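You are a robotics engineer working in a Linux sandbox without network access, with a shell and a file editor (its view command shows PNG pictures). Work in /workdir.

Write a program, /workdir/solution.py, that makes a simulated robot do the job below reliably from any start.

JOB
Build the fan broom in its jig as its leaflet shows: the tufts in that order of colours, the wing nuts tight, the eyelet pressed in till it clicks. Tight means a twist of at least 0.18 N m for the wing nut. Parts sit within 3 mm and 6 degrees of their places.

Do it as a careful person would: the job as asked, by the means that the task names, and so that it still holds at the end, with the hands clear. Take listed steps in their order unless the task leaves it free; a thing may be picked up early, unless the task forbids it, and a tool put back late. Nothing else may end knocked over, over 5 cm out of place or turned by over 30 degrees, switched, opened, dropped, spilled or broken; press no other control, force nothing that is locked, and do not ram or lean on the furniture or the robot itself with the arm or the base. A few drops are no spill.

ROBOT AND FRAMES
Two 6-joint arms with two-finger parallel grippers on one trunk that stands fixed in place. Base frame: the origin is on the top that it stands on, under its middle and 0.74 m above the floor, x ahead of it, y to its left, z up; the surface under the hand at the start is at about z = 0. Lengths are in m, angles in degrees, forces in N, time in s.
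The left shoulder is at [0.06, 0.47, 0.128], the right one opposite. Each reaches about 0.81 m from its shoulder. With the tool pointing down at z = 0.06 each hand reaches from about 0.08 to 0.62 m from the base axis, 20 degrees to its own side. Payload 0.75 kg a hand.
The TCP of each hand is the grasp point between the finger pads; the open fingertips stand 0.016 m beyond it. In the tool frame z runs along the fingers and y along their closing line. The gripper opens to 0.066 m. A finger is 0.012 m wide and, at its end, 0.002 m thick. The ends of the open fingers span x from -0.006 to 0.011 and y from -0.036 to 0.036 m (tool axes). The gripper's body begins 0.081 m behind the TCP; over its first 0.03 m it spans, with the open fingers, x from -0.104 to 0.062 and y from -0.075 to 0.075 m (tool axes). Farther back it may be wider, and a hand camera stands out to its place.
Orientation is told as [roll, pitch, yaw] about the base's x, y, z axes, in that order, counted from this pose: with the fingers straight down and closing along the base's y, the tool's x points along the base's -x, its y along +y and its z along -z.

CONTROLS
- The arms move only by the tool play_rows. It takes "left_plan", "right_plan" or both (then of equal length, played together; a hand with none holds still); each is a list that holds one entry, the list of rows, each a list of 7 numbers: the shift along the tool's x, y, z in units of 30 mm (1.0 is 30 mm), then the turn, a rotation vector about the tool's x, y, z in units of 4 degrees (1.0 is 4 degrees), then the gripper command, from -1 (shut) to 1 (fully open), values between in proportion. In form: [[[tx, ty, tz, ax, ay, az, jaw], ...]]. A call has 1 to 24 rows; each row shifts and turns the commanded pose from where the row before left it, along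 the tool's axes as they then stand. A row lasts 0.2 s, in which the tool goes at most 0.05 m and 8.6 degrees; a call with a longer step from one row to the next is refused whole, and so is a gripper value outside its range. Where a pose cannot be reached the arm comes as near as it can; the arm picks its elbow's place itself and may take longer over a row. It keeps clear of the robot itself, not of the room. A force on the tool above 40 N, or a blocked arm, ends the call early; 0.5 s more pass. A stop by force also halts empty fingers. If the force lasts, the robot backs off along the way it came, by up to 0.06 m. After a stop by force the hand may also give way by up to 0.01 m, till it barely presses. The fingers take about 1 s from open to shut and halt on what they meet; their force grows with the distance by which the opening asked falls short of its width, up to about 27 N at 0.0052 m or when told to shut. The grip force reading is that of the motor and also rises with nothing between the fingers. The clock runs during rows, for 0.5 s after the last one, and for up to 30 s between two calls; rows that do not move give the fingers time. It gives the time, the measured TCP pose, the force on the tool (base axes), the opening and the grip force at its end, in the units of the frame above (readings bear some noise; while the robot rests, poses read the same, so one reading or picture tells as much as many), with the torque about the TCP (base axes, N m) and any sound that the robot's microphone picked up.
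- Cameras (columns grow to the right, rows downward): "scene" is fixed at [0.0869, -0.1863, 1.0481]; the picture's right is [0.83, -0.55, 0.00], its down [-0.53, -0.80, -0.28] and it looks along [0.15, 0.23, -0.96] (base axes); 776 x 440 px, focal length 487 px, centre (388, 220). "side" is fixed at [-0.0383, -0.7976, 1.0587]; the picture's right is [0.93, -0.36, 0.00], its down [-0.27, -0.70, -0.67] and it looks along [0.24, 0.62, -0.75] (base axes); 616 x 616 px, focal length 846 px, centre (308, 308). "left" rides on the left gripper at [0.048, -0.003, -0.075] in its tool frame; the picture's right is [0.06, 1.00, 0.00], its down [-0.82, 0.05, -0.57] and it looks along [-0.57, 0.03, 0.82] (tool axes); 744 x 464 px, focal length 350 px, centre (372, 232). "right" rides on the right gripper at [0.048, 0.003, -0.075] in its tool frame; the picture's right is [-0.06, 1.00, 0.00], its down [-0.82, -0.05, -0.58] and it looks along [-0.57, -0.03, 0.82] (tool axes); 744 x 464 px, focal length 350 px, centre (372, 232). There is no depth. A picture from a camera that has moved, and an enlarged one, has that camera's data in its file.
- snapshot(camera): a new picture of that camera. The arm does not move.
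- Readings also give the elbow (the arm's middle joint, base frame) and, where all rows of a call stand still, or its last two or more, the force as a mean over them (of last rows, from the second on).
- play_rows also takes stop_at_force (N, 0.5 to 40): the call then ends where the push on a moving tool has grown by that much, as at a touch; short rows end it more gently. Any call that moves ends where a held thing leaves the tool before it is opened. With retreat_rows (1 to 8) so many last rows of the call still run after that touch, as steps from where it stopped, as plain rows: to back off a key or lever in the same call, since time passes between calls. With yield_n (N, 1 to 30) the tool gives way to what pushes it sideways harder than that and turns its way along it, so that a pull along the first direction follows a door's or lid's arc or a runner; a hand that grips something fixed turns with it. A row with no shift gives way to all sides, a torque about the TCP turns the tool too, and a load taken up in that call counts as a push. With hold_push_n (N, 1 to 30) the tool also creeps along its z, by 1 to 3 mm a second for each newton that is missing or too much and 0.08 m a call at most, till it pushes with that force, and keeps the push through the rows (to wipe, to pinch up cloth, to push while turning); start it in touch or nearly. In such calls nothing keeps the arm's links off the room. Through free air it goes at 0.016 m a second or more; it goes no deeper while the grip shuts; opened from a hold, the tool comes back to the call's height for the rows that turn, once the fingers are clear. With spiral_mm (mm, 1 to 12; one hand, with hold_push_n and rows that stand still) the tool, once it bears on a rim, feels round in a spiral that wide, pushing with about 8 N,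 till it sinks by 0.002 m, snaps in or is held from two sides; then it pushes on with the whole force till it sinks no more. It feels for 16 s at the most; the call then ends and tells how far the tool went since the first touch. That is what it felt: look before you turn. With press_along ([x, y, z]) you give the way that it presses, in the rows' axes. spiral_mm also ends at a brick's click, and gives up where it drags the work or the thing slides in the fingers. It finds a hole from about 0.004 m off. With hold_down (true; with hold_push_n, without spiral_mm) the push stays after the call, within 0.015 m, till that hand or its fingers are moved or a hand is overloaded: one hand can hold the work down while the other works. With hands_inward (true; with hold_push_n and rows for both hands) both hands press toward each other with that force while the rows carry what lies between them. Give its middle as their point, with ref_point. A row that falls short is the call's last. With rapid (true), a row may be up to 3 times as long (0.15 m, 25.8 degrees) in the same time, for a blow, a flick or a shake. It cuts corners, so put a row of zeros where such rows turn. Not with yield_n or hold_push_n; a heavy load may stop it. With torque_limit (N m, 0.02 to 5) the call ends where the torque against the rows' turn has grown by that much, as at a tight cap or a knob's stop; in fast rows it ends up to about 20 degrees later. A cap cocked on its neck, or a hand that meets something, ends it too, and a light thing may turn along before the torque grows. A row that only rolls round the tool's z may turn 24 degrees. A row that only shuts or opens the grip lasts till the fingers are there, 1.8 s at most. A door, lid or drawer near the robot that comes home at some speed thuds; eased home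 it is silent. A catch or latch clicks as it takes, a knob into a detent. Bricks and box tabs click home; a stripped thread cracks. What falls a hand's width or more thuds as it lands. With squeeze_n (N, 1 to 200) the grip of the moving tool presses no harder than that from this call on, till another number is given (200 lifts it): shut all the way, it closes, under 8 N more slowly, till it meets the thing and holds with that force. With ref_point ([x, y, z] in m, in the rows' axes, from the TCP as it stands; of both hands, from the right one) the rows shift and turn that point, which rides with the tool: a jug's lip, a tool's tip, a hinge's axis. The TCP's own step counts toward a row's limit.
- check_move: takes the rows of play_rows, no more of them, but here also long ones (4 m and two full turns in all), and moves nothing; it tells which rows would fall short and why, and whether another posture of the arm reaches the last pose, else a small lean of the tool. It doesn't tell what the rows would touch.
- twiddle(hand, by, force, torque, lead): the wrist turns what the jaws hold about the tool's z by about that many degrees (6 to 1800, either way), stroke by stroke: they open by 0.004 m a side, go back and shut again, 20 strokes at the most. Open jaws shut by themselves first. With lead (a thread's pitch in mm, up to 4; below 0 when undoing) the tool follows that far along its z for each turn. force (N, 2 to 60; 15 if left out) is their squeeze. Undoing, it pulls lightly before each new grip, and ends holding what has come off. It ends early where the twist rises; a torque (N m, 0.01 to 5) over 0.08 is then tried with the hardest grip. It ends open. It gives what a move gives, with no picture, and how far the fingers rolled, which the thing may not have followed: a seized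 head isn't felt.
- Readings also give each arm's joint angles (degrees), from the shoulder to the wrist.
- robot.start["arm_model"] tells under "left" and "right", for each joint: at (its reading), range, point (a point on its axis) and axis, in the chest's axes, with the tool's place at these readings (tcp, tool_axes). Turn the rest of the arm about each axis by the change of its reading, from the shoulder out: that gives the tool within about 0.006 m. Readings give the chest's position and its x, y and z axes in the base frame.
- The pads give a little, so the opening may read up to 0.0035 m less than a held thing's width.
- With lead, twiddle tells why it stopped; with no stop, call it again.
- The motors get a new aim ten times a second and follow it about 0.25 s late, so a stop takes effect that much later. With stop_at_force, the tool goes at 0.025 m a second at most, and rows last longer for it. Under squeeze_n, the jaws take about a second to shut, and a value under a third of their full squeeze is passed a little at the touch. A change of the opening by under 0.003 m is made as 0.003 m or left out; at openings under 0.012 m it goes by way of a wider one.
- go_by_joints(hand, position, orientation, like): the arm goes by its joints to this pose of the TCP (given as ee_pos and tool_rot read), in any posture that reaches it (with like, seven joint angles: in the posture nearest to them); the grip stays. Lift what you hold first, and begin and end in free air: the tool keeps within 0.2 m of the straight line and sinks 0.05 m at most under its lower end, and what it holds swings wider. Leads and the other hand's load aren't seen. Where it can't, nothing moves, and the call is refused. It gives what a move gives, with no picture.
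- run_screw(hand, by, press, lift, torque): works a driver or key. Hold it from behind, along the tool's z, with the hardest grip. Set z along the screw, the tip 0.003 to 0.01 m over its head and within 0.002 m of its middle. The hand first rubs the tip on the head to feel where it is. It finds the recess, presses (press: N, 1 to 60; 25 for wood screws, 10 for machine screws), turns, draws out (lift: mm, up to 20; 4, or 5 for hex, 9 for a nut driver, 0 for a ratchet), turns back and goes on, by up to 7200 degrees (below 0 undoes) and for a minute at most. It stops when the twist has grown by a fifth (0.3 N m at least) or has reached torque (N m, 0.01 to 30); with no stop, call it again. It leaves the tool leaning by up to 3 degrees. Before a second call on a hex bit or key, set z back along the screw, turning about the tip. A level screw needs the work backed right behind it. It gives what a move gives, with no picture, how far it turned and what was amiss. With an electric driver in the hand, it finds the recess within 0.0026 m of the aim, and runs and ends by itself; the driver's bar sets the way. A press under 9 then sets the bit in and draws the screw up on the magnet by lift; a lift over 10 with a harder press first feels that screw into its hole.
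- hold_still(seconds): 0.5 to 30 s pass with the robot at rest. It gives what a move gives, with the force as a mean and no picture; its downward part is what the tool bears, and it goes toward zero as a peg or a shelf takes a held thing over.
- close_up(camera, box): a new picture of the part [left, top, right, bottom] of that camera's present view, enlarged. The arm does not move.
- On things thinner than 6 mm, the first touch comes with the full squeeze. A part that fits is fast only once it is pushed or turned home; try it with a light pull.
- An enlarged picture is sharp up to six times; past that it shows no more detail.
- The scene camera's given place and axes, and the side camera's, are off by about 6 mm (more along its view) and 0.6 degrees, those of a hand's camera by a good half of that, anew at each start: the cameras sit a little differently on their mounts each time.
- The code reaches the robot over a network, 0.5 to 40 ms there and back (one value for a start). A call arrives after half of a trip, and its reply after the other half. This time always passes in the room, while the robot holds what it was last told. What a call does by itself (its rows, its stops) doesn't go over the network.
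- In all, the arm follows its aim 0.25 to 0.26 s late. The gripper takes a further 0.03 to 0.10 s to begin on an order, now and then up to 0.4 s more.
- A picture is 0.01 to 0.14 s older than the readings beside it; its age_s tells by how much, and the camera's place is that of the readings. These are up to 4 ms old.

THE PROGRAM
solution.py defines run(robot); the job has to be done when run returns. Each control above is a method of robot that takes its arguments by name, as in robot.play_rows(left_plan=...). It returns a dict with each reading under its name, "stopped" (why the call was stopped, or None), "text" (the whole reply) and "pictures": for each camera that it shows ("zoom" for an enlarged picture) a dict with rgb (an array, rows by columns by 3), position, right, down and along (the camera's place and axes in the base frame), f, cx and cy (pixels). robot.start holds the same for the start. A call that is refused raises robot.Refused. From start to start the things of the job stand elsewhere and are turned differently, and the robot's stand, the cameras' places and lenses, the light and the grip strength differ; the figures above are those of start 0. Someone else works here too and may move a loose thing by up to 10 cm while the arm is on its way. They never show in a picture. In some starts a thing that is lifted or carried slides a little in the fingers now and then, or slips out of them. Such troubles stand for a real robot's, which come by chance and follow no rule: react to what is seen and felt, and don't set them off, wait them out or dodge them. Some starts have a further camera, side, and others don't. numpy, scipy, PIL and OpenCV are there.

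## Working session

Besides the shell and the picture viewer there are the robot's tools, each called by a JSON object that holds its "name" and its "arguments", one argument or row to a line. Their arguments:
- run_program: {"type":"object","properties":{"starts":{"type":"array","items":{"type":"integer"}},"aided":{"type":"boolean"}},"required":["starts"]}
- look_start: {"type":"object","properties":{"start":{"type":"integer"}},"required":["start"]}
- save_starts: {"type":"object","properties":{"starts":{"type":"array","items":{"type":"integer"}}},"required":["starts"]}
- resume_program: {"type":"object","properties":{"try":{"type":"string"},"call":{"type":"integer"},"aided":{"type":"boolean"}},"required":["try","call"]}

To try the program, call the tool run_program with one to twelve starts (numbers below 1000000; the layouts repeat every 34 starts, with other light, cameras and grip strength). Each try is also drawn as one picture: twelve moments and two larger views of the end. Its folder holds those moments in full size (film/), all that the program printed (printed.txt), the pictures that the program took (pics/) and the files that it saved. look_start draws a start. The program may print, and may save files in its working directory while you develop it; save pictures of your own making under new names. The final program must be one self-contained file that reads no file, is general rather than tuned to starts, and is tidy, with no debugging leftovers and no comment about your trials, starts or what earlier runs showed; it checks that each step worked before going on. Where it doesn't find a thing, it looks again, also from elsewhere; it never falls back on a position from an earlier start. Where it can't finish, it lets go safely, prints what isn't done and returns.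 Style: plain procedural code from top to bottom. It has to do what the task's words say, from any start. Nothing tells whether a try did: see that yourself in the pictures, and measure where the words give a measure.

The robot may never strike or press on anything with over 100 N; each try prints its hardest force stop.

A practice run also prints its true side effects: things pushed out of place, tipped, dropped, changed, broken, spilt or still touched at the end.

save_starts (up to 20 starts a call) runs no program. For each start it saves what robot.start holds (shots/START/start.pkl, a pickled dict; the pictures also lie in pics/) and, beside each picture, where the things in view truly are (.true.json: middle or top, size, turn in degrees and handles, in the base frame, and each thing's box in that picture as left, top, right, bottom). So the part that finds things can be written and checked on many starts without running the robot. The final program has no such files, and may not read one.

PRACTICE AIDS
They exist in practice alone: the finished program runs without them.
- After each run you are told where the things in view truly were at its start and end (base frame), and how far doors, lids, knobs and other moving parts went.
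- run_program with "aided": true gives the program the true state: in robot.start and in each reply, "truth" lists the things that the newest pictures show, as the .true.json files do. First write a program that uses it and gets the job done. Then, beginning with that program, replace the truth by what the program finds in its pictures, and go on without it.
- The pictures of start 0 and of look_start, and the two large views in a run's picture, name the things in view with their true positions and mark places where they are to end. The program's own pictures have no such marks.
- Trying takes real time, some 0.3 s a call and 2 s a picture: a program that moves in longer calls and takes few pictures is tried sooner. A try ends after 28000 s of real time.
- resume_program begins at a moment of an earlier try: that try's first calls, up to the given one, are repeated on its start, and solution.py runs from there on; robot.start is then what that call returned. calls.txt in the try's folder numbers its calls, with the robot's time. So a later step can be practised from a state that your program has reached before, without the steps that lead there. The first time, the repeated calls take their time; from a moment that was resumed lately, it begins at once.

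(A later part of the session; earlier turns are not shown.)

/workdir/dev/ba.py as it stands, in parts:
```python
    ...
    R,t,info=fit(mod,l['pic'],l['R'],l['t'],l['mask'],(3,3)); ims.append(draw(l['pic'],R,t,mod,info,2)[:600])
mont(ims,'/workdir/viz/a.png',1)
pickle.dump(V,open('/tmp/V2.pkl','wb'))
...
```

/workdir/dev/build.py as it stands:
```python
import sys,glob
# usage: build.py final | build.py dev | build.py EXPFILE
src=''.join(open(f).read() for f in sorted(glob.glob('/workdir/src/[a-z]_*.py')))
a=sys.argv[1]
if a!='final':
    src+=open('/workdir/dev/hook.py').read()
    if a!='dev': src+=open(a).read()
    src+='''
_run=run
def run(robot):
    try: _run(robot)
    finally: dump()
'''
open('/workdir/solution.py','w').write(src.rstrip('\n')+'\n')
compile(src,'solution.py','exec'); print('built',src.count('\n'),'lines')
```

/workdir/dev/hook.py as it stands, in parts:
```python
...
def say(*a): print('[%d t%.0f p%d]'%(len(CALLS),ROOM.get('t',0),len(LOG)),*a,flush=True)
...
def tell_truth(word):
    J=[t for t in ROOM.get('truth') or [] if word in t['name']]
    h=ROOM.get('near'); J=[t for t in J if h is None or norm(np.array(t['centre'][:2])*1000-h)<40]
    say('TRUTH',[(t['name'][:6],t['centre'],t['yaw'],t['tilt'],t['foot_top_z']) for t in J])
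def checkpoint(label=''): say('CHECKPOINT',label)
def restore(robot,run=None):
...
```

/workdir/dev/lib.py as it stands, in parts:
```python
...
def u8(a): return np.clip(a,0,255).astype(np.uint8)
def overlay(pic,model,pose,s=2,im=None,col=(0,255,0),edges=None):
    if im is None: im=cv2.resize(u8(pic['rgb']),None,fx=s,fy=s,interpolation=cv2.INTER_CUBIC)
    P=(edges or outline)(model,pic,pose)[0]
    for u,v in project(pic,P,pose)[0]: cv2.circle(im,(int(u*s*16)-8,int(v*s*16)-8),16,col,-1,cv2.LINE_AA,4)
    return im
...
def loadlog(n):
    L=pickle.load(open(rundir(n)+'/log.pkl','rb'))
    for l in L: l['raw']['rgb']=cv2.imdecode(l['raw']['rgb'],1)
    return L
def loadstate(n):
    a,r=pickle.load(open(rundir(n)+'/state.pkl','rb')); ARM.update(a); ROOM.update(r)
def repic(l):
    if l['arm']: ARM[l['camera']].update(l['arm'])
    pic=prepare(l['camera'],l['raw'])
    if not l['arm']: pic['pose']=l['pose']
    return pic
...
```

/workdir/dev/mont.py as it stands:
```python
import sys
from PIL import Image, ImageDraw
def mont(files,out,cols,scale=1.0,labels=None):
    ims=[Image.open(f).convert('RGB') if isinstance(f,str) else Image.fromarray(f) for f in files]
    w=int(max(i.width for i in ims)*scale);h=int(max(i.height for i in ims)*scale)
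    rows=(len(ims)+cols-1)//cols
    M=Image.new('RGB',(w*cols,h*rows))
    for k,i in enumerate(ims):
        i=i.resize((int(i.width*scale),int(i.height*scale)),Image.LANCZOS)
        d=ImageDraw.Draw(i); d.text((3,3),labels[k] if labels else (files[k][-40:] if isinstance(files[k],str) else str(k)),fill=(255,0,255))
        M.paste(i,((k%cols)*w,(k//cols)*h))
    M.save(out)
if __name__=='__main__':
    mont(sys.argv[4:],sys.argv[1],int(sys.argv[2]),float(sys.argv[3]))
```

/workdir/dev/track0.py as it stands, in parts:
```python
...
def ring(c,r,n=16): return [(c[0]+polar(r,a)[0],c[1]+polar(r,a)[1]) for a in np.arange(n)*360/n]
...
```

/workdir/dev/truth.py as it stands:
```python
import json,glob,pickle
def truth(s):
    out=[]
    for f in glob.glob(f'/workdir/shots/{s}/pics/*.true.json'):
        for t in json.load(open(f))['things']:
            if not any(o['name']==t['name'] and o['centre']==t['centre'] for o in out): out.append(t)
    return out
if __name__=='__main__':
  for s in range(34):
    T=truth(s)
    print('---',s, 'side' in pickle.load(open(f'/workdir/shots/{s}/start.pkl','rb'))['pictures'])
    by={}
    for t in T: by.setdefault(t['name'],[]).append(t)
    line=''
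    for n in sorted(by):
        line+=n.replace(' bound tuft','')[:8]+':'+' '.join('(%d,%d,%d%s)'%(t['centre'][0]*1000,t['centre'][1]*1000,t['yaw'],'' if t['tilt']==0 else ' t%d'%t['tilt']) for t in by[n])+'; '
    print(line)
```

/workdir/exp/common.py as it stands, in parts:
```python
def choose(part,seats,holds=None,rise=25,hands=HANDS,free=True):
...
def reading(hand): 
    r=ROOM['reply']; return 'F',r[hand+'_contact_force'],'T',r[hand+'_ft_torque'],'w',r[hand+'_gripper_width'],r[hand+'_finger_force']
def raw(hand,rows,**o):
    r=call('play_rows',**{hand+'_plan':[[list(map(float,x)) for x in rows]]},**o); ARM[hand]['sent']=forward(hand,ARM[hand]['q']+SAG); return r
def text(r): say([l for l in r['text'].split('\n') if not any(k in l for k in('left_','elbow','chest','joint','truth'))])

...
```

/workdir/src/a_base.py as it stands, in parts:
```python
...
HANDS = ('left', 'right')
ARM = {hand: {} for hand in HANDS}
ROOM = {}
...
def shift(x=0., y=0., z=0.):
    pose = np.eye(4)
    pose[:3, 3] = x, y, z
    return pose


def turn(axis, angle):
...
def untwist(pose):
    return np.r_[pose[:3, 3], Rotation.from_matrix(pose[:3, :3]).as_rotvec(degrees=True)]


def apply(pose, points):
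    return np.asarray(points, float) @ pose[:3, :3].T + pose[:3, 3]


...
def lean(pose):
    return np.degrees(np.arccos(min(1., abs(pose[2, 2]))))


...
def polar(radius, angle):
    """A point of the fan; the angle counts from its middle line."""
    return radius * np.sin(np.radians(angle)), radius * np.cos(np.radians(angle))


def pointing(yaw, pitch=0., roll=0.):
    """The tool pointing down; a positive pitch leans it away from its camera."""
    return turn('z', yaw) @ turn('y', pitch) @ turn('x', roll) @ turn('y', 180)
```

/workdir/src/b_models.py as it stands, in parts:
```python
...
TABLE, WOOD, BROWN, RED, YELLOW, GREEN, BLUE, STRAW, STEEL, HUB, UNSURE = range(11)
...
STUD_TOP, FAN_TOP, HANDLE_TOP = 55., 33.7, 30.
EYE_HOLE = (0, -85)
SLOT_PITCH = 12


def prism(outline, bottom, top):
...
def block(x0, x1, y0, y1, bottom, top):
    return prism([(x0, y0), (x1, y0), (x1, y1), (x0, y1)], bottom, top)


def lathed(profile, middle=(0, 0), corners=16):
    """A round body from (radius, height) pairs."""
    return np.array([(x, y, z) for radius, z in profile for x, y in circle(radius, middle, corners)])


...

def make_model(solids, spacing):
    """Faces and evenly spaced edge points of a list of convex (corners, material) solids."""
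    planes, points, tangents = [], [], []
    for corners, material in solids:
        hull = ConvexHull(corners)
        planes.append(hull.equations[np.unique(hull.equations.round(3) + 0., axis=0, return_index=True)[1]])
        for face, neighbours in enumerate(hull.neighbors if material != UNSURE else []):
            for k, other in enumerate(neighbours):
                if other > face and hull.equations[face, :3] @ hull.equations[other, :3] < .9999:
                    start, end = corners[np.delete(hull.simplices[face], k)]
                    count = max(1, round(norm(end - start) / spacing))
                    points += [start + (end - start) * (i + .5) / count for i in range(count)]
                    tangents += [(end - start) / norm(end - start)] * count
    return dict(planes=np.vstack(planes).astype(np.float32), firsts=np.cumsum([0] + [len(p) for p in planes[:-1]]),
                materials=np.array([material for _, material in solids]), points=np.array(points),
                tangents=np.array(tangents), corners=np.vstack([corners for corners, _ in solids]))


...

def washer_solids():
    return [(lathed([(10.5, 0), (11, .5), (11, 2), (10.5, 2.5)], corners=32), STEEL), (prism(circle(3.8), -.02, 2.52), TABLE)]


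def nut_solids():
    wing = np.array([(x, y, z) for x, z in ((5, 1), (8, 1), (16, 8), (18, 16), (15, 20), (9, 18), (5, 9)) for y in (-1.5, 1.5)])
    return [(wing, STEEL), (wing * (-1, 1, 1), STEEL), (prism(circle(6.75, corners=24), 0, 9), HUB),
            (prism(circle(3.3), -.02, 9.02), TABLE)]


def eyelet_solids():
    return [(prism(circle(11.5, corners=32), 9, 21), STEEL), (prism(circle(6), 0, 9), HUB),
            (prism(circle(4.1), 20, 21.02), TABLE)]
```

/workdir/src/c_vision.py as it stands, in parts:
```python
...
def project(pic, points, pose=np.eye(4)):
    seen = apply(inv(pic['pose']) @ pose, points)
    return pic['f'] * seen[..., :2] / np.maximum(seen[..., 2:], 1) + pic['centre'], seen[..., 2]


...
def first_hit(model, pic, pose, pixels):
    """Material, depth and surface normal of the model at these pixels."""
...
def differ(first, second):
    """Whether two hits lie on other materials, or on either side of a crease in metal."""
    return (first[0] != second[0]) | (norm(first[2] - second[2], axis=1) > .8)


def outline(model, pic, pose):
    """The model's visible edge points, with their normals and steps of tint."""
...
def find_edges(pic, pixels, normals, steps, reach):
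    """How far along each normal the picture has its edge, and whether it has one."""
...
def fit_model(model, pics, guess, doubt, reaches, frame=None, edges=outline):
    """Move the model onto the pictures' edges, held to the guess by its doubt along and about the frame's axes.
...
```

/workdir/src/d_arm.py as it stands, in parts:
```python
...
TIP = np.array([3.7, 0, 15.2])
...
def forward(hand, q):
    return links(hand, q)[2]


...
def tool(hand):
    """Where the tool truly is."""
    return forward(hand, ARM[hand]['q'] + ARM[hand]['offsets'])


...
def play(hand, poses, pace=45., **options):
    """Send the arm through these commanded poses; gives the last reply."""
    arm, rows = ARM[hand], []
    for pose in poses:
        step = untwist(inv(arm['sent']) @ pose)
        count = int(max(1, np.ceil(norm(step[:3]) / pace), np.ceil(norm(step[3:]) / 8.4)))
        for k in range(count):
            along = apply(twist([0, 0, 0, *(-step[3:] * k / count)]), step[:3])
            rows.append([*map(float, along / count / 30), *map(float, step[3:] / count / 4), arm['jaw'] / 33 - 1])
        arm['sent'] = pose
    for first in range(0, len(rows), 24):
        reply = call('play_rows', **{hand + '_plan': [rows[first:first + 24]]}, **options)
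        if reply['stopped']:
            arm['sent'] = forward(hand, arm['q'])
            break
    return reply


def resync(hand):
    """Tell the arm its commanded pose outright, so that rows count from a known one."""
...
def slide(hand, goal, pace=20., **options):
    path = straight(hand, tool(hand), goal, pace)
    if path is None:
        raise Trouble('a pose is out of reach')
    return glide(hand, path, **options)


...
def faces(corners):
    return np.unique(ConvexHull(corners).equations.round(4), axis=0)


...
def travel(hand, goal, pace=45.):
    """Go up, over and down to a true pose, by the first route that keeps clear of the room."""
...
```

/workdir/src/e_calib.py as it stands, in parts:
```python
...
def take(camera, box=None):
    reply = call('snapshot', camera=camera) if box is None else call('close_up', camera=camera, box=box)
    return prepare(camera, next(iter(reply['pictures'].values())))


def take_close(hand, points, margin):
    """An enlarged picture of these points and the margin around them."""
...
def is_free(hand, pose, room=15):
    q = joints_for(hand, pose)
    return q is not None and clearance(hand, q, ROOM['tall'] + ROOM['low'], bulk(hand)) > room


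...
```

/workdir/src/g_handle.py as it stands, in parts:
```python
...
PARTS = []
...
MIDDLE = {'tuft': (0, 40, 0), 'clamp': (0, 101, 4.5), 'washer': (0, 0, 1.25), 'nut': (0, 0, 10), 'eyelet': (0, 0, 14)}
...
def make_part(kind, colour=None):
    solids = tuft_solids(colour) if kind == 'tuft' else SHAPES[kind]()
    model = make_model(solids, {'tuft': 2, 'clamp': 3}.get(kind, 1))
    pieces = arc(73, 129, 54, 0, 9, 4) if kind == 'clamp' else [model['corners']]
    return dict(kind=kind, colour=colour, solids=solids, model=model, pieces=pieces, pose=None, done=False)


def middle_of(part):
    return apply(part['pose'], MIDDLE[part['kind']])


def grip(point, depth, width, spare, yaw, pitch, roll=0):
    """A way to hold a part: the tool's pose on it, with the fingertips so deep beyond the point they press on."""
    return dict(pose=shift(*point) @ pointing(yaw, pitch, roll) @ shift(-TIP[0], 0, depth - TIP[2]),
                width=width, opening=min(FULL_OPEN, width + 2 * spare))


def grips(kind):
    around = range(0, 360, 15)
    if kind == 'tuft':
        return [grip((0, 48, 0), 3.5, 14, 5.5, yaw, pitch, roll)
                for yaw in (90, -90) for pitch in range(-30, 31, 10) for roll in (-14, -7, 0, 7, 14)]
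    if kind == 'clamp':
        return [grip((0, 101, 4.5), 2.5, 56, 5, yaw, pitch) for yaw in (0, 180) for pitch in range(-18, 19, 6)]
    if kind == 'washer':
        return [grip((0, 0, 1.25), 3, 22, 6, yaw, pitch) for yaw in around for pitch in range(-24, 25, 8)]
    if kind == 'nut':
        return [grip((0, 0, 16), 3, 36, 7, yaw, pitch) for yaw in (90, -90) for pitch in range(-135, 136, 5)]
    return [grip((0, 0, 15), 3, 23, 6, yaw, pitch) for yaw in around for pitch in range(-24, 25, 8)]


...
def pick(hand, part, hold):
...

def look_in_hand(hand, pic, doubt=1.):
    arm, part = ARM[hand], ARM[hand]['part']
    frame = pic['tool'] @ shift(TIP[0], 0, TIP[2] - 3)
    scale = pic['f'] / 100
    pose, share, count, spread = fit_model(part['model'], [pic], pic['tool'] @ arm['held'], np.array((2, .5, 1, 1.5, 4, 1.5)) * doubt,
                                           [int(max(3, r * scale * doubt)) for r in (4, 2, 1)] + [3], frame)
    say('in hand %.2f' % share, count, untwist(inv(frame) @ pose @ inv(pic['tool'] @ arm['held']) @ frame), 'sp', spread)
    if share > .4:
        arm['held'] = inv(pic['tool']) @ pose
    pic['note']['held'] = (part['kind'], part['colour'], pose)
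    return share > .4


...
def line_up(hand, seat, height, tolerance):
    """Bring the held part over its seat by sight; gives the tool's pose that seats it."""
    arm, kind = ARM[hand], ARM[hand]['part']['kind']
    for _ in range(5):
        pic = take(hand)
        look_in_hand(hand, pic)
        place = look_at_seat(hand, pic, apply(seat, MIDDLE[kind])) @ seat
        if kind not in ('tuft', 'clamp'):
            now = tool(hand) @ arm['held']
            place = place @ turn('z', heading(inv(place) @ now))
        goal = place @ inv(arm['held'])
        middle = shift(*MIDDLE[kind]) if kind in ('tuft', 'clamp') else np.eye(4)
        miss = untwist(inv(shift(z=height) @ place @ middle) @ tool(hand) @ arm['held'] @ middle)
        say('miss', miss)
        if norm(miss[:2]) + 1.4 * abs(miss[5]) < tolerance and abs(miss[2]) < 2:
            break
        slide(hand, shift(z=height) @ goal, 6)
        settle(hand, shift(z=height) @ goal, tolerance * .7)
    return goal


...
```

```bash
cd /workdir; cut -c1-170 runs/025_start11/printed.txt | head -42
```

```text
[278 t367 p0] restored from /workdir/runs/024_start11/moments.pkl
[278 t367 p0] [ 65.21  23.7   89.1   -1.68  67.93 108.86] [253.62 -64.39  62.31]
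[289 t379 p0] F [-0.7, -1.9, 3.0] T [-0.13, -0.29, -0.03] w 0.0343 32.8
[290 t379 p1] TRUTH [('wing n', [0.252, -0.063, 0.053], -6.0, 0, [0.043, 0.063])]
[291 t380 p1] STOP stopped in row 3 (right hand): the torque grew by the amount asked; the commanded pose is now the measured one
[291 t380 p1] roll 60 went 1.7 F [0.0, -0.6, 0.2] T [0.16, 0.12, -0.22] w 0.0343 32.6 []
[291 t380 p1] 0.2 [ 0.1 -0.  -0.1]
[292 t380 p2] TRUTH [('wing n', [0.252, -0.063, 0.053], -7.0, 0, [0.043, 0.063])]
[292 t380 p2] TRUTH [('broom ', [0.335, -0.124, 0.033], -90.0, 0, [0.012, 0.055])]
[293 t380 p2] roll -3 went -2.2 F [0.0, 0.3, 1.5] T [0.04, -0.01, -0.25] w 0.0343 32.9 []
[294 t382 p2] STOP stopped in row 4 (right hand): the torque grew by the amount asked; the commanded pose is now the measured one
[294 t382 p2] roll 60 went 5.8 F [-0.7, -1.3, -1.8] T [0.13, 0.14, -0.05] w 0.0343 32.7 []
[294 t382 p2] 0.3 [ 0.9  -0.01 -0.01]
[295 t382 p3] TRUTH [('wing n', [0.253, -0.063, 0.053], -10.0, 0, [0.043, 0.063])]
[295 t382 p3] TRUTH [('broom ', [0.336, -0.124, 0.033], -90.0, 0, [0.012, 0.055])]
[296 t383 p3] roll -3 went -1.0 F [-0.6, 0.1, 0.7] T [0.09, 0.02, -0.3] w 0.0343 33.0 []
[297 t389 p3] roll 60 went 56.4 F [-0.3, -4.8, 0.7] T [0.46, -0.11, 0.17] w 0.0121 33.1 []
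[297 t389 p3] 0.4 [ 6.72 -0.56  0.66]
[298 t389 p4] TRUTH [('wing n', [0.251, -0.065, 0.053], 4.0, 0, [0.043, 0.063])]
[298 t389 p4] TRUTH [('broom ', [0.335, -0.125, 0.033], -89.0, 0, [0.012, 0.055])]
[299 t390 p4] roll -3 went -0.4 F [1.3, -2.4, 0.5] T [0.34, -0.23, -0.11] w 0.0121 33.5 []
[300 t396 p4] roll 60 went 55.7 F [4.1, -2.8, 3.8] T [-0.01, -0.03, 0.44] w 0.0062 33.2 []
[300 t396 p4] 0.5 [14.85 -6.39  1.39]
[301 t396 p5] TRUTH [('wing n', [0.252, -0.063, 0.053], -9.0, 0, [0.043, 0.063])]
[301 t396 p5] TRUTH [('broom ', [0.334, -0.124, 0.033], -90.0, 0, [0.012, 0.055])]
[302 t397 p5] roll -3 went -1.1 F [6.1, 1.0, 5.6] T [-0.41, 0.11, 0.23] w 0.0062 33.3 []
[305 t400 p5] choose eyelet (np.float64(0.6822479861683123), 'right') (np.float64(0.0), np.float64(0.0))
[307 t404 p6] look eyelet 0.65 76 [ 0.    0.11 -1.04  3.8  -1.63  0.95]
[317 t411 p7] look eyelet 0.60 77 [-0.22 -0.14  0.06 -2.87  1.07 -1.39]
[318 t413 p7] down [3.22 4.42 1.82]
[326 t419 p7] settled [2.94 3.46 2.31]
[327 t420 p7] shut 20.7 33.1 [2.94 3.46 2.31]
[329 t421 p8] in hand 0.63 66 [-0.59 -0.11  1.62  1.09 -0.09 -0.03] sp [0.23 0.12 0.41 0.65 0.85 1.41]
[331 t423 p9] in hand 0.84 83 [-0.51 -0.29  1.02 -1.37 -3.54 -0.02] sp [0.18 0.11 0.37 0.7  0.62 1.39]
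[331 t423 p9] jig 0.82 199 [-0.63 -0.05 -0.09  0.08 -0.02 -0.08] sp [0.13 0.13 0.31 0.16 0.08 0.06]
[331 t423 p9] miss [ 1.88  8.19 13.98  5.09  0.42 -0.02]
[341 t430 p10] in hand 0.91 89 [-0.76 -0.05  1.07 -0.12  2.46 -0.12] sp [0.17 0.1  0.35 0.62 0.59 1.39]
[341 t430 p10] jig 0.84 188 [-0.77  0.16  0.35 -0.1  -0.03 -0.05] sp [0.1  0.1  0.27 0.14 0.08 0.05]
[341 t430 p10] miss [ 0.69  3.08  1.44 -1.45  0.87  0.01]
[351 t437 p11] in hand 0.82 83 [-0.12 -0.02  0.23  0.36  0.43  0.02] sp [0.16 0.09 0.37 0.65 0.54 1.41]
[351 t437 p11] jig 0.83 197 [-0.68 -0.02 -0.23  0.02 -0.06 -0.02] sp [0.11 0.11 0.27 0.13 0.08 0.05]
[351 t437 p11] miss [-0.79  1.33  1.6  -0.27  0.01  0.  ]
```

```bash
cd /workdir; cat > /tmp/t.py <<'E'
exec(open('/workdir/dev/lib.py').read())
L=loadlog((25,11)); loadstate((25,11))
E=make_part('eyelet'); ims=[]
for i in (5,6,8,13):
    l=L[i]; pic=repic(l); print(i,l['stack'][:3],l['raw']['f'])
    s=1 if l['raw']['f']>900 else 3
    im=cv2.resize(u8(pic['rgb']),None,fx=s,fy=s,interpolation=cv2.INTER_CUBIC)
    if 'held' in l['note']: im=overlay(pic,E['model'],l['note']['held'][2],s,im)
    h,w=im.shape[:2]; ims.append(im[:464,:744] if s==1 else im[300:764,744:1488])
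cv2.imwrite('/workdir/viz/a.png',np.vstack([np.hstack(ims[:2]),np.hstack(ims[2:])])[...,::-1])
E
python3 /tmp/t.py
```

```text
5 ['take', 'take_close', 'look_at_part'] 1194.0
6 ['take', 'take_close', 'look_at_part'] 1309.5
8 ['take', 'line_up', 'run'] 350.0
13 ['take', 'run', 'run'] 350.0
```

View /workdir/viz/a.png

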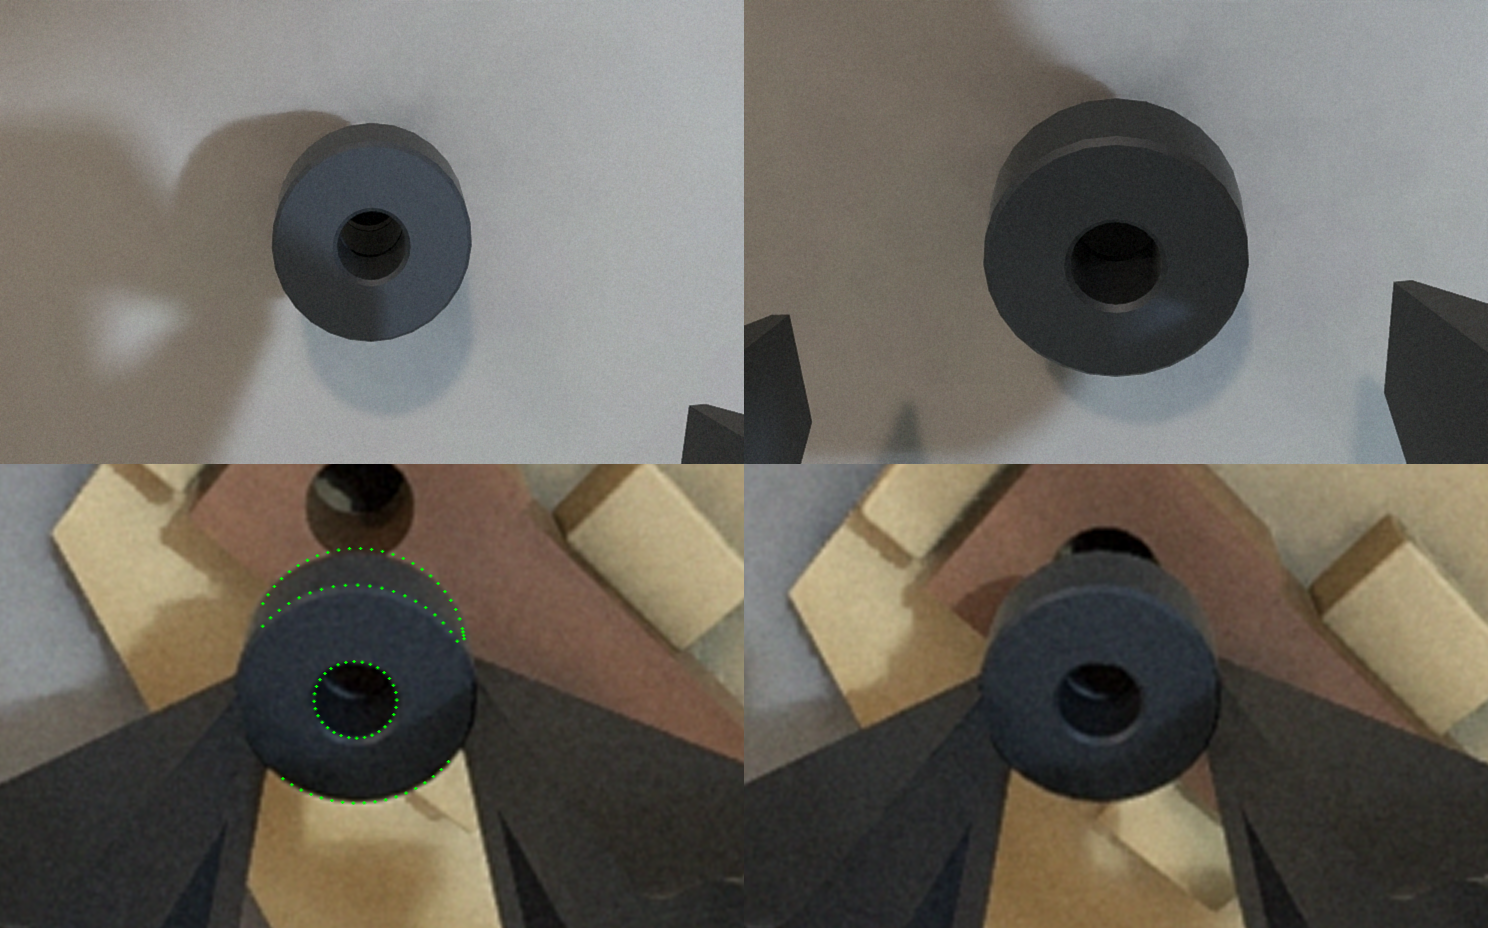

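```bash
cd /workdir; python3 - <<'E'
def sub(f,a,b):
    s=open(f).read(); assert a in s,(f,a); open(f,'w').write(s.replace(a,b))
sub('src/d_arm.py',"""        if reply['stopped']:
            arm['sent'] = forward(hand, arm['q'])
            break""","""        if reply['stopped']:
            resync(hand)
            break""")
common=open('exp/common.py').read()
open('exp/z1.py','w').write(common+'''
def run(robot):
    restore(robot,20); hand='right'
    ROOM['low']=[faces(block(-900,1500,-1500,1500,-100,8))]+ROOM['low'][1:]
    e=[p for p in PARTS if p['kind']=='eyelet'][0]; n=[p for p in PARTS if p['kind']=='nut' and lean(p['pose'])<20][0]; w=[p for p in PARTS if p['kind']=='washer' and not p['done']][-1]
    n2=[p for p in PARTS if p['kind']=='nut' and p['pose'][1,3]<-200 and lean(p['pose'])>20][0]
    for part,views in ((e,[(0,45),(90,45),(0,-20)]),(n,[(90,45),(0,45),(90,-20)]),(w,[(0,30),(90,-20)]),(n2,[(0,-20),(90,10)])):
        for yaw,pitch in views:
            ok=False
            for yy in (yaw,yaw-180,yaw+30,yaw-30):
              for p in (pitch,-pitch) if pitch>25 else (pitch,):
                for r in (125,140):
                    pose=shift(*middle_of(part))@pointing(yy,p)@shift(*-apply(ARM[hand]['mount'],np.array([0,-.1,1])*r))
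                    v=(pose@ARM[hand]['mount'])[2,2]
                    if not ok and is_free(hand,pose,4) and (abs(v)<.6 or pitch<25):
                        ok=True; travel(hand,pose); pic=take_close(hand,apply(part['pose'],part['model']['points']),4); pic['note']['part']=(part['kind'],part['pose']); say(part['kind'],yy,p,v)
''')
E
python3 dev/build.py exp/z1.py
```

```text
built 1214 lines
```

{"name": "resume_program", "arguments": {
  "try": "runs/020_start11",
  "call": 123,
  "aided": true
}}

```text
start 11: the program ran to its end; ended at 221 s after 23 calls; force stops 0; side effects: none; picture: runs/026_start11/film.png
truly, at the start (base frame, m): green bound tuft middle [0.284, 0.243, 0.007], turned -90.0 degrees; red bound tuft middle [0.392, 0.189, 0.007], turned 132.0 degrees; yellow bound tuft middle [0.171, 0.286, 0.007], turned -92.0 degrees; blue bound tuft middle [0.057, 0.175, 0.007], turned 54.0 degrees; yellow bound tuft middle [0.578, 0.338, 0.007], turned 6.0 degrees; red bound tuft middle [0.226, 0.267, 0.007], turned -89.0 degrees; green bound tuft middle [0.187, -0.144, 0.007], turned 93.0 degrees; clamp bar middle [0.271, -0.377, 0.005], turned 177.0 degrees; washer middle [0.46, -0.205, 0.013], turned -90.0 degrees; washer middle [0.463, -0.249, 0.013], turned -93.0 degrees; washer middle [0.462, -0.3, 0.013], turned -94.0 degrees; wing nut middle [0.209, 0.089, 0.007], turned 138.0 degrees; wing nut middle [0.366, -0.279, 0.007], turned 173.0 degrees; wing nut middle [0.12, -0.267, 0.007], turned -101.0 degrees; hanging eyelet middle [0.401, -0.428, 0.011], turned -120.0 degrees; broom stock middle [0.335, -0.125, 0.033], turned -90.0 degrees
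truly, at the end (base frame, m): green bound tuft middle [0.284, 0.243, 0.007], turned -90.0 degrees; red bound tuft middle [0.392, 0.189, 0.007], turned 132.0 degrees; yellow bound tuft middle [0.171, 0.286, 0.007], turned -92.0 degrees; blue bound tuft middle [0.057, 0.175, 0.007], turned 54.0 degrees; yellow bound tuft middle [0.578, 0.338, 0.007], turned 6.0 degrees; red bound tuft middle [0.226, 0.267, 0.007], turned -89.0 degrees; green bound tuft middle [0.187, -0.144, 0.007], turned 93.0 degrees; clamp bar middle [0.335, -0.053, 0.038], turned -90.0 degrees; washer middle [0.348, -0.06, 0.044], turned 169.0 degrees; washer middle [0.463, -0.249, 0.013], turned -93.0 degrees; washer middle [0.462, -0.3, 0.013], turned -94.0 degrees; wing nut middle [0.209, 0.089, 0.007], turned 138.0 degrees; wing nut middle [0.221, -0.503, 0.01], turned 180.0 degrees; wing nut middle [0.12, -0.267, 0.007], turned -101.0 degrees; hanging eyelet middle [0.401, -0.428, 0.011], turned -120.0 degrees; broom stock middle [0.335, -0.124, 0.033], turned -90.0 degrees
[123 t166 p0] restored from /workdir/runs/020_start11/moments.pkl
[126 t173 p1] eyelet 0 -45 -0.17425702907868587
[130 t187 p2] eyelet 90 -45 -0.17425702907868587
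[133 t193 p3] eyelet 0 -20 -0.5738204143672981
[135 t198 p4] nut 90 -20 -0.5738204143672981
[138 t205 p5] washer 0 -30 -0.42301784715998086
[141 t211 p6] washer 90 -20 -0.5738204143672981
[144 t218 p7] nut 0 -20 -0.5738204143672981
[146 t221 p8] nut 90 10 -0.9060603518816409
[146 t221 p8] real 38 s, in calls 37 s
```

```bash
cd /workdir; cat > /tmp/t.py <<'E'
exec(open('/workdir/dev/lib.py').read())
L=loadlog((26,11)); loadstate((26,11)); ims=[]
for l in L:
    pic=repic(l); k,pose=l['note']['part']; P=make_part(k)
    c=project(pic,apply(pose,MIDDLE[k]))
    sc=pic['f']/c[1]; print(k,'%.2f px/mm'%sc,pic['pose'][2,2])
    im=u8(255*(pic['rgb']/255)**.7); x,y=c[0].astype(int); im=cv2.copyMakeBorder(im,200,200,200,200,0)
    ims.append(im[y+30:y+370,x:x+400])
cv2.imwrite('/workdir/viz/a.png',np.vstack([np.hstack(ims[:4]),np.hstack(ims[4:])])[...,::-1])
E
python3 /tmp/t.py
```

```text
eyelet 10.06 px/mm -0.17323910857690955
eyelet 9.86 px/mm -0.18189563226012792
eyelet 11.22 px/mm -0.5718317343496407
nut 10.31 px/mm -0.5820885875592012
washer 11.04 px/mm -0.42923086042421027
washer 10.37 px/mm -0.576256686221757
nut 10.70 px/mm -0.5842992244586996
nut 10.13 px/mm -0.9053137635018309
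```

View /workdir/viz/a.png

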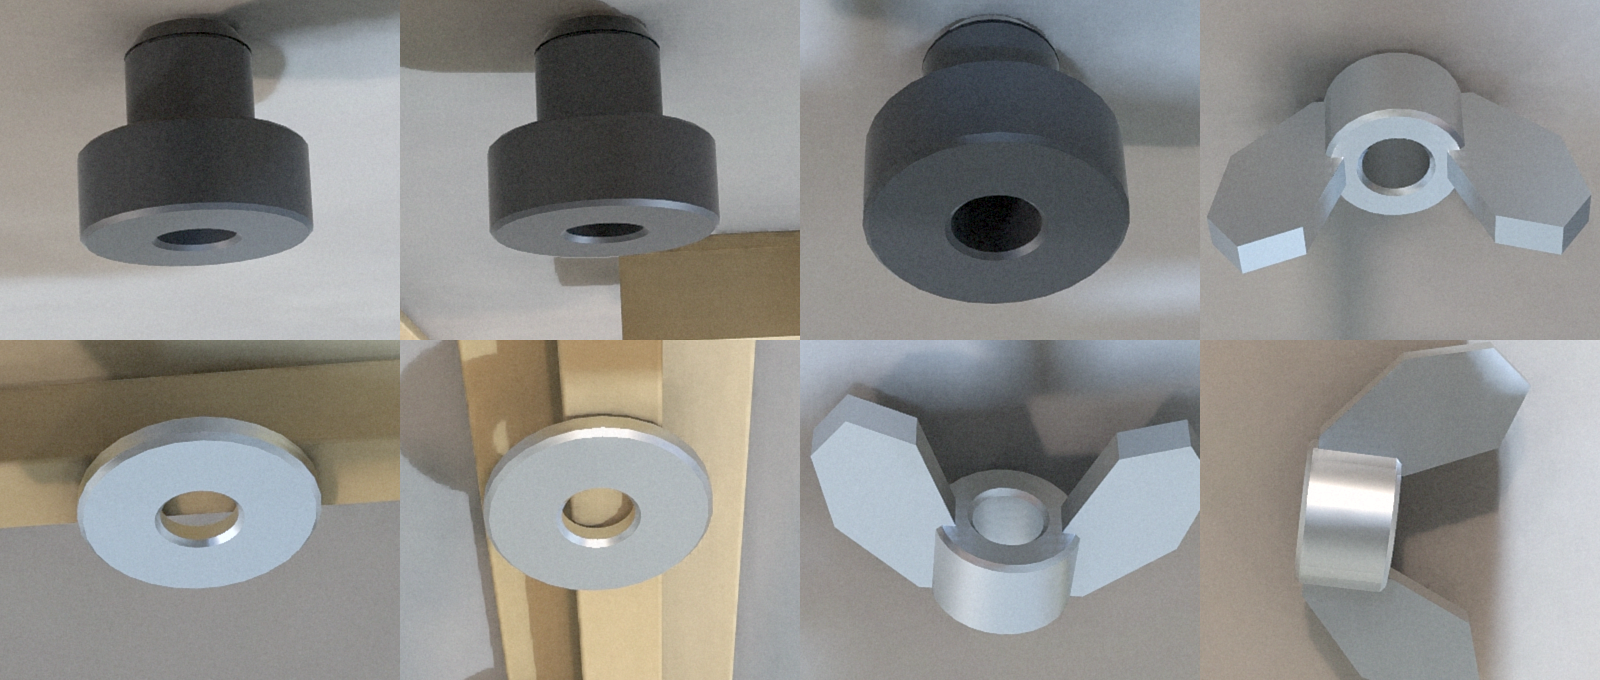

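```bash
cd /workdir; python3 - <<'E'
s=open('src/b_models.py').read()
s=s[:s.index('def washer_solids')]+'''def washer_solids():
    return [(s, STEEL) for s in ring(3.4, 11, 0, 2.5, .6)]


def nut_solids():
    wing = np.array([(x, y, z) for x, z in WING for y in (-1.75, 1.75)])
    return [(wing, STEEL), (wing * (-1, 1, 1), STEEL)] + [(s, HUB) for s in ring(3.2, 6.75, 0, 9, .6)]


def eyelet_solids():
    shank = [lathed([(5.4, 0), (6.4, 2.4), (6.4, 12)], corners=24)]
    return [(s, STEEL) for s in ring(3.9, 11.5, 12, 21, .5)] + [(s, HUB) for s in shank]

'''
s=s.replace("def make_model(",'''def ring(inner, outer, bottom, top, chamfer):
    """A ring with chamfered rims, in convex pieces."""
    section = [point for r, s in ((inner, 1), (outer, -1)) for z, t in ((bottom, 1), (top, -1))
               for point in ((r + s * chamfer, z), (r, z + t * chamfer))]
    return [np.array([(*polar(r, angle + side), z) for r, z in section for side in (0, 15)]) for angle in range(0, 360, 15)]


def make_model(''',1)
s=s.replace("SLOT_PITCH = 12\n","SLOT_PITCH = 12\nWING = [(5, 1), (8, 1), (16, 8), (18, 16), (15, 20), (9, 18), (5, 9)]\n")
open('src/b_models.py','w').write(s)
E
cat > /tmp/t.py <<'E'
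exec(open('/workdir/dev/lib.py').read())
L=loadlog((26,11)); loadstate((26,11)); ims=[]
def alledges(model,pic,pose):
    px,d=project(pic,model['points'],pose); 
    al=project(pic,model['points']+.1*model['tangents'],pose)[0]-px; n=al[:,::-1]*(1,-1)/(norm(al,axis=1)[:,None]+1e-9)
    a,b=(first_hit(model,pic,pose,px+n*s) for s in(-.05,.05))
    g=((a[0]!=b[0])|(norm(a[2]-b[2],axis=1)>.5))&(abs(np.minimum(a[1],b[1])-d)<.3)
    return model['points'][g],
for l in L:
    pic=repic(l); k,pose=l['note']['part']; P=make_part(k); fr=shift(*apply(pose,MIDDLE[k]))
    t=time.time(); p2,sh,n,sp=fit_model(P['model'],[pic],pose,(3,3,3,1,1,2),(30,18,8,4,3),fr)
    print(k,len(P['model']['points']),'%.2f %d'%(sh,n),untwist(inv(fr)@p2@inv(pose)@fr),'%.2fs'%(time.time()-t))
    c=project(pic,apply(p2,MIDDLE[k]))
    im=u8(255*(pic['rgb']/255)**.7); x,y=c[0].astype(int); im=overlay(pic,P['model'],p2,1,im,edges=alledges); im=cv2.copyMakeBorder(im,200,200,200,200,0)
    ims.append(im[y+30:y+370,x:x+400])
cv2.imwrite('/workdir/viz/a.png',np.vstack([np.hstack(ims[:4]),np.hstack(ims[4:])])[...,::-1])
E
python3 /tmp/t.py
```

```text
eyelet 2448 0.81 117 [-0.31 -0.74  0.17 -0.39 -0.24 -0.71] 0.10s
eyelet 2448 0.84 122 [-0.22 -1.12 -0.22  0.07 -0.3  -0.6 ] 0.08s
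eyelet 2448 0.90 125 [-0.78 -0.52  0.2  -0.29 -0.1   0.03] 0.08s
nut 1700 0.55 124 [ 0.37  0.13  0.3  -0.19 -0.32 -0.18] 0.07s
washer 1248 0.90 97 [-0.77 -0.08  0.41 -0.32 -0.6  -0.07] 0.05s
washer 1248 0.94 93 [ 0.25 -0.83  0.55  0.61 -0.2  -0.13] 0.04s
nut 1700 0.55 127 [-0.73  0.89  0.64 -0.37 -0.19 -0.14] 0.07s
nut 1700 0.82 158 [-0.06  0.89  1.43 -0.75 -0.18  0.1 ] 0.06s
```

View /workdir/viz/a.png

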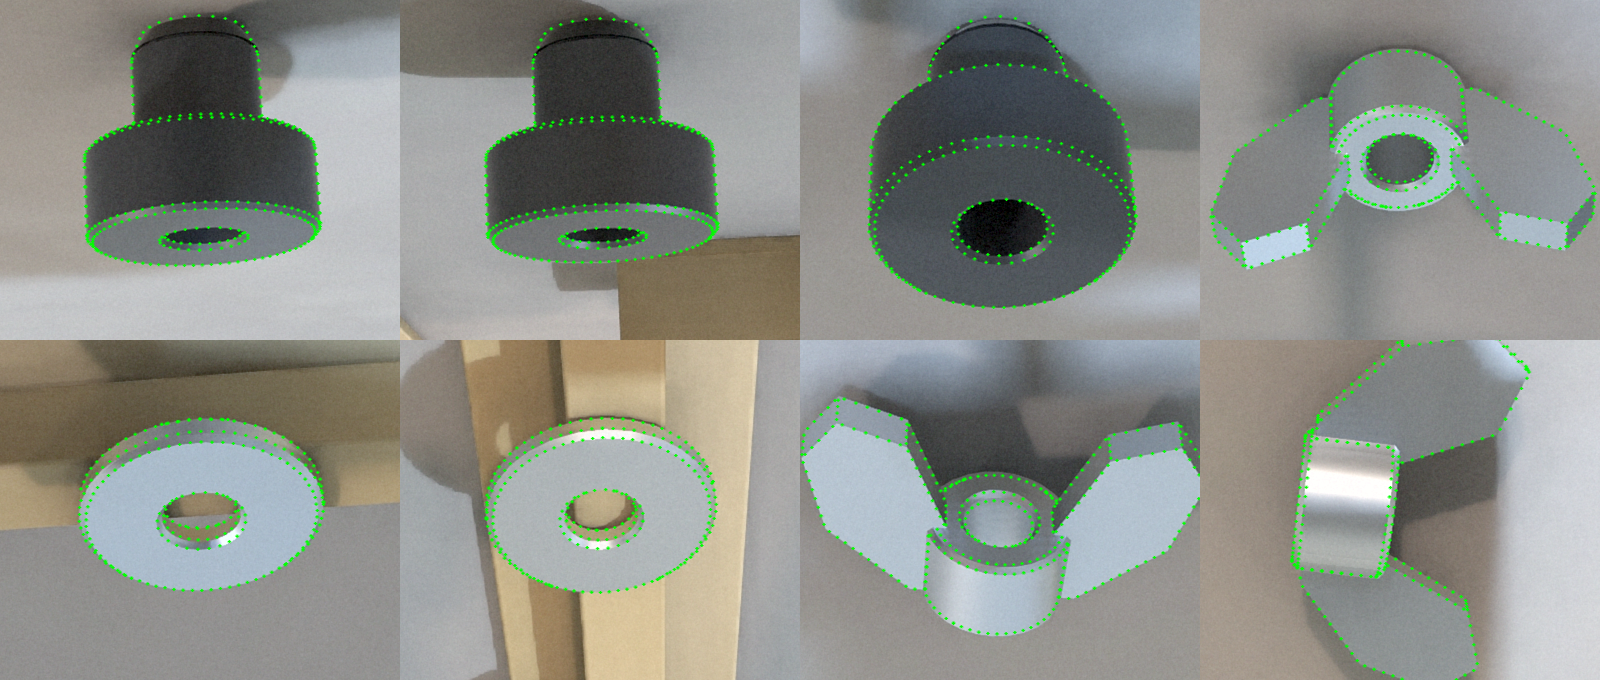

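```bash
cd /workdir; cat > /tmp/t.py <<'E'
exec(open('/workdir/dev/lib.py').read())
L=loadlog((26,11)); loadstate((26,11))
def differ(first, second): return (first[0] != second[0]) | (norm(first[2] - second[2], axis=1) > .7)
def nut(p):
    wing = np.array([(x, y, z) for x, z in p[5:].reshape(-1,2) for y in (-p[4], p[4])])
    return [(wing, STEEL), (wing * (-1, 1, 1), STEEL)] + [(s, HUB) for s in ring(p[0], p[1], 0, p[2], p[3])]
def washer(p): return [(s, STEEL) for s in ring(p[0], 11, 0, p[1], p[2])]
def eye(p): return [(s, STEEL) for s in ring(p[0], 11.5, p[1], 21, p[2])] + [(lathed([(p[3], 0), (p[4], p[5]), (p[4], 12.5)], corners=24),HUB)]
for k,fn,p in (('nut',nut,np.r_[3.2,7,9,.6,1.75,np.ravel(WING)]),('washer',washer,np.array([3.4,2.5,.6])),('eyelet',eye,np.array([3.9,12,.5,5.4,6.4,2.4]))):
    D=[]
    for l in L:
        if l['note']['part'][0]!=k: continue
        pic=repic(l); pose=l['note']['part'][1]; fr=shift(*apply(pose,MIDDLE[k]))
        D.append([pic,fit_model(make_model(fn(p),1),[pic],pose,(3,3,3,1,1,2),(30,18,8,4,3),fr)[0],fr,pose])
    def cost(p,upd=False):
        M=make_model(fn(p),1); c=[]
        for d in D:
            pic,pose,fr,p0=d
            q=fit_model(M,[pic],pose,(3,3,3,1,1,2),(4,),fr)[0]
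            pts,n,st=outline(M,pic,q); off,fo=find_edges(pic,project(pic,pts,q)[0],n,st,4); c+=list(np.log1p((off[fo]/.5)**2))
            if upd: d[1]=q
        return np.mean(c)
    best=cost(p,True); print(k,best)
    for step in (.3,.15,.1):
        for i in range(len(p)):
            for s in (1,-1):
                while 1:
                    q=p.copy(); q[i]+=s*step; c=cost(q)
                    if c<best-.003: p,best=q,c
                    else: break
        best=cost(p,True); print(best,p,flush=True)
    for d in D: print(untwist(inv(d[2])@d[1]@inv(d[3])@d[2]))
E
python3 /tmp/t.py
```

```text
nut 0.8620876486271202
0.7569261359155488 [ 3.5   7.    9.    0.6   1.75  5.    1.    8.    1.   16.    8.   18.   16.   15.   20.    9.   18.    5.    9.3 ]
0.5771868920176451 [ 3.35  7.    9.15  0.6   1.75  5.    1.15  8.    1.   16.    8.   18.   16.   15.   20.    8.85 18.    5.    9.15]
0.46756349789049995 [ 3.35  7.    9.15  0.5   1.75  5.    1.05  8.    1.   16.    8.   18.   16.   15.   20.2   8.85 18.1   5.    9.15]
[ 0.36  0.18  0.19  0.37 -0.24 -0.13]
[-0.61  0.86  0.55 -0.13  0.44 -0.08]
[ 0.04  1.2   0.29  0.5  -0.34  0.05]
washer 0.8708047420688564
0.870910002358675 [3.4 2.5 0.6]
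0.7421054897666662 [3.55 2.65 0.6 ]
0.5096183322722844 [3.55 2.65 0.5 ]
[-0.4  -0.07  0.01 -0.36 -0.09 -0.06]
[ 0.24 -0.53  0.16  0.06 -0.27 -0.73]
eyelet 0.6680030718621274
0.5821813255658125 [ 3.9 12.   0.5  5.1  6.4  2.1]
0.586753681787191 [ 3.9 12.   0.5  5.1  6.4  2.1]
0.5692987655406831 [ 4.  12.   0.5  5.1  6.4  2.1]
[-0.32 -0.73  0.17 -0.4  -0.26 -1.91]
[-0.23 -1.12 -0.23  0.06 -0.35 -0.98]
[-0.9  -0.52  0.31 -0.42  0.06 -0.1 ]
```

```bash
cd /workdir; python3 - <<'E'
def sub(f,a,b):
    s=open(f).read(); assert a in s,(f,a); open(f,'w').write(s.replace(a,b))
f='src/b_models.py'
sub(f,"ring(3.4, 11, 0, 2.5, .6)","ring(3.5, 11, 0, 2.6, .5)")
sub(f,"ring(3.2, 6.75, 0, 9, .6)","ring(3.35, 7, 0, 9.1, .5)")
sub(f,"(15, 20), (9, 18), (5, 9)]","(15, 20.15), (8.9, 18.1), (5, 9.1)]")
sub(f,"[(5.4, 0), (6.4, 2.4), (6.4, 12)]","[(5.1, 0), (6.4, 2.1), (6.4, 12)]")
sub(f,"ring(3.9, 11.5","ring(4, 11.5")
sub('src/c_vision.py',"axis=1) > .8)","axis=1) > .7)")
sub('src/g_handle.py',"return [grip((0, 0, 15), 3, 23, 6,","return [grip((0, 0, 17), 3, 23, 6,")
sub('src/g_handle.py',"""def look_in_hand(hand, pic, doubt=1.):
""","""def look_in_hand(hand, pic, doubt=1.):
""")
sub('src/g_handle.py',"""        pic = take(hand)
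        look_in_hand(hand, pic)
""","""        pic = take(hand)
        look_in_hand(hand, pic)
""")
common=open('exp/common.py').read()
open('exp/e2.py','w').write(common+'''
def run(robot):
    restore(robot,20); hand='right'; arm=ARM[hand]
    part=[p for p in PARTS if p['kind']=='eyelet'][0]; part.update({k:v for k,v in make_part('eyelet').items() if k!='pose'})
    seat=shift(*EYE_HOLE,HANDLE_TOP)
    _,hand,hold,s=choose(part,[ROOM['jig']@seat@turn('z',a) for a in range(0,360,30)])
    pick(hand,part,hold); look_in_hand(hand,take(hand)); look_in_hand(hand,take_close(hand,apply(tool(hand)@arm['held'],part['model']['points']),3))
    travel(hand,shift(z=6)@s@inv(ARM[hand]['held']))
    goal=line_up(hand,seat,2,.6); ROOM['goal']=goal; checkpoint('lined up'); ROOM['near']=np.array([335,-225.])
    for h in (0,-3,-6,-9,-12,-15,-18,-21):
        r=slide(hand,shift(z=h)@goal,2.5); say('desc',h,apply(tool(hand),TIP)-apply(goal,TIP),*reading(hand),[k for k in r if not k.startswith(HANDS)]); take(hand); tell_truth('eyelet')
    for n in (10,20,30):
        r=raw(hand,[[0,0,0,0,0,0,-1]]*10,hold_push_n=n); say(n,apply(tool(hand),TIP)-apply(goal,TIP)); text(r); take(hand); tell_truth('eyelet')
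''')
E
python3 dev/build.py exp/e2.py
```

```text
built 1217 lines
```

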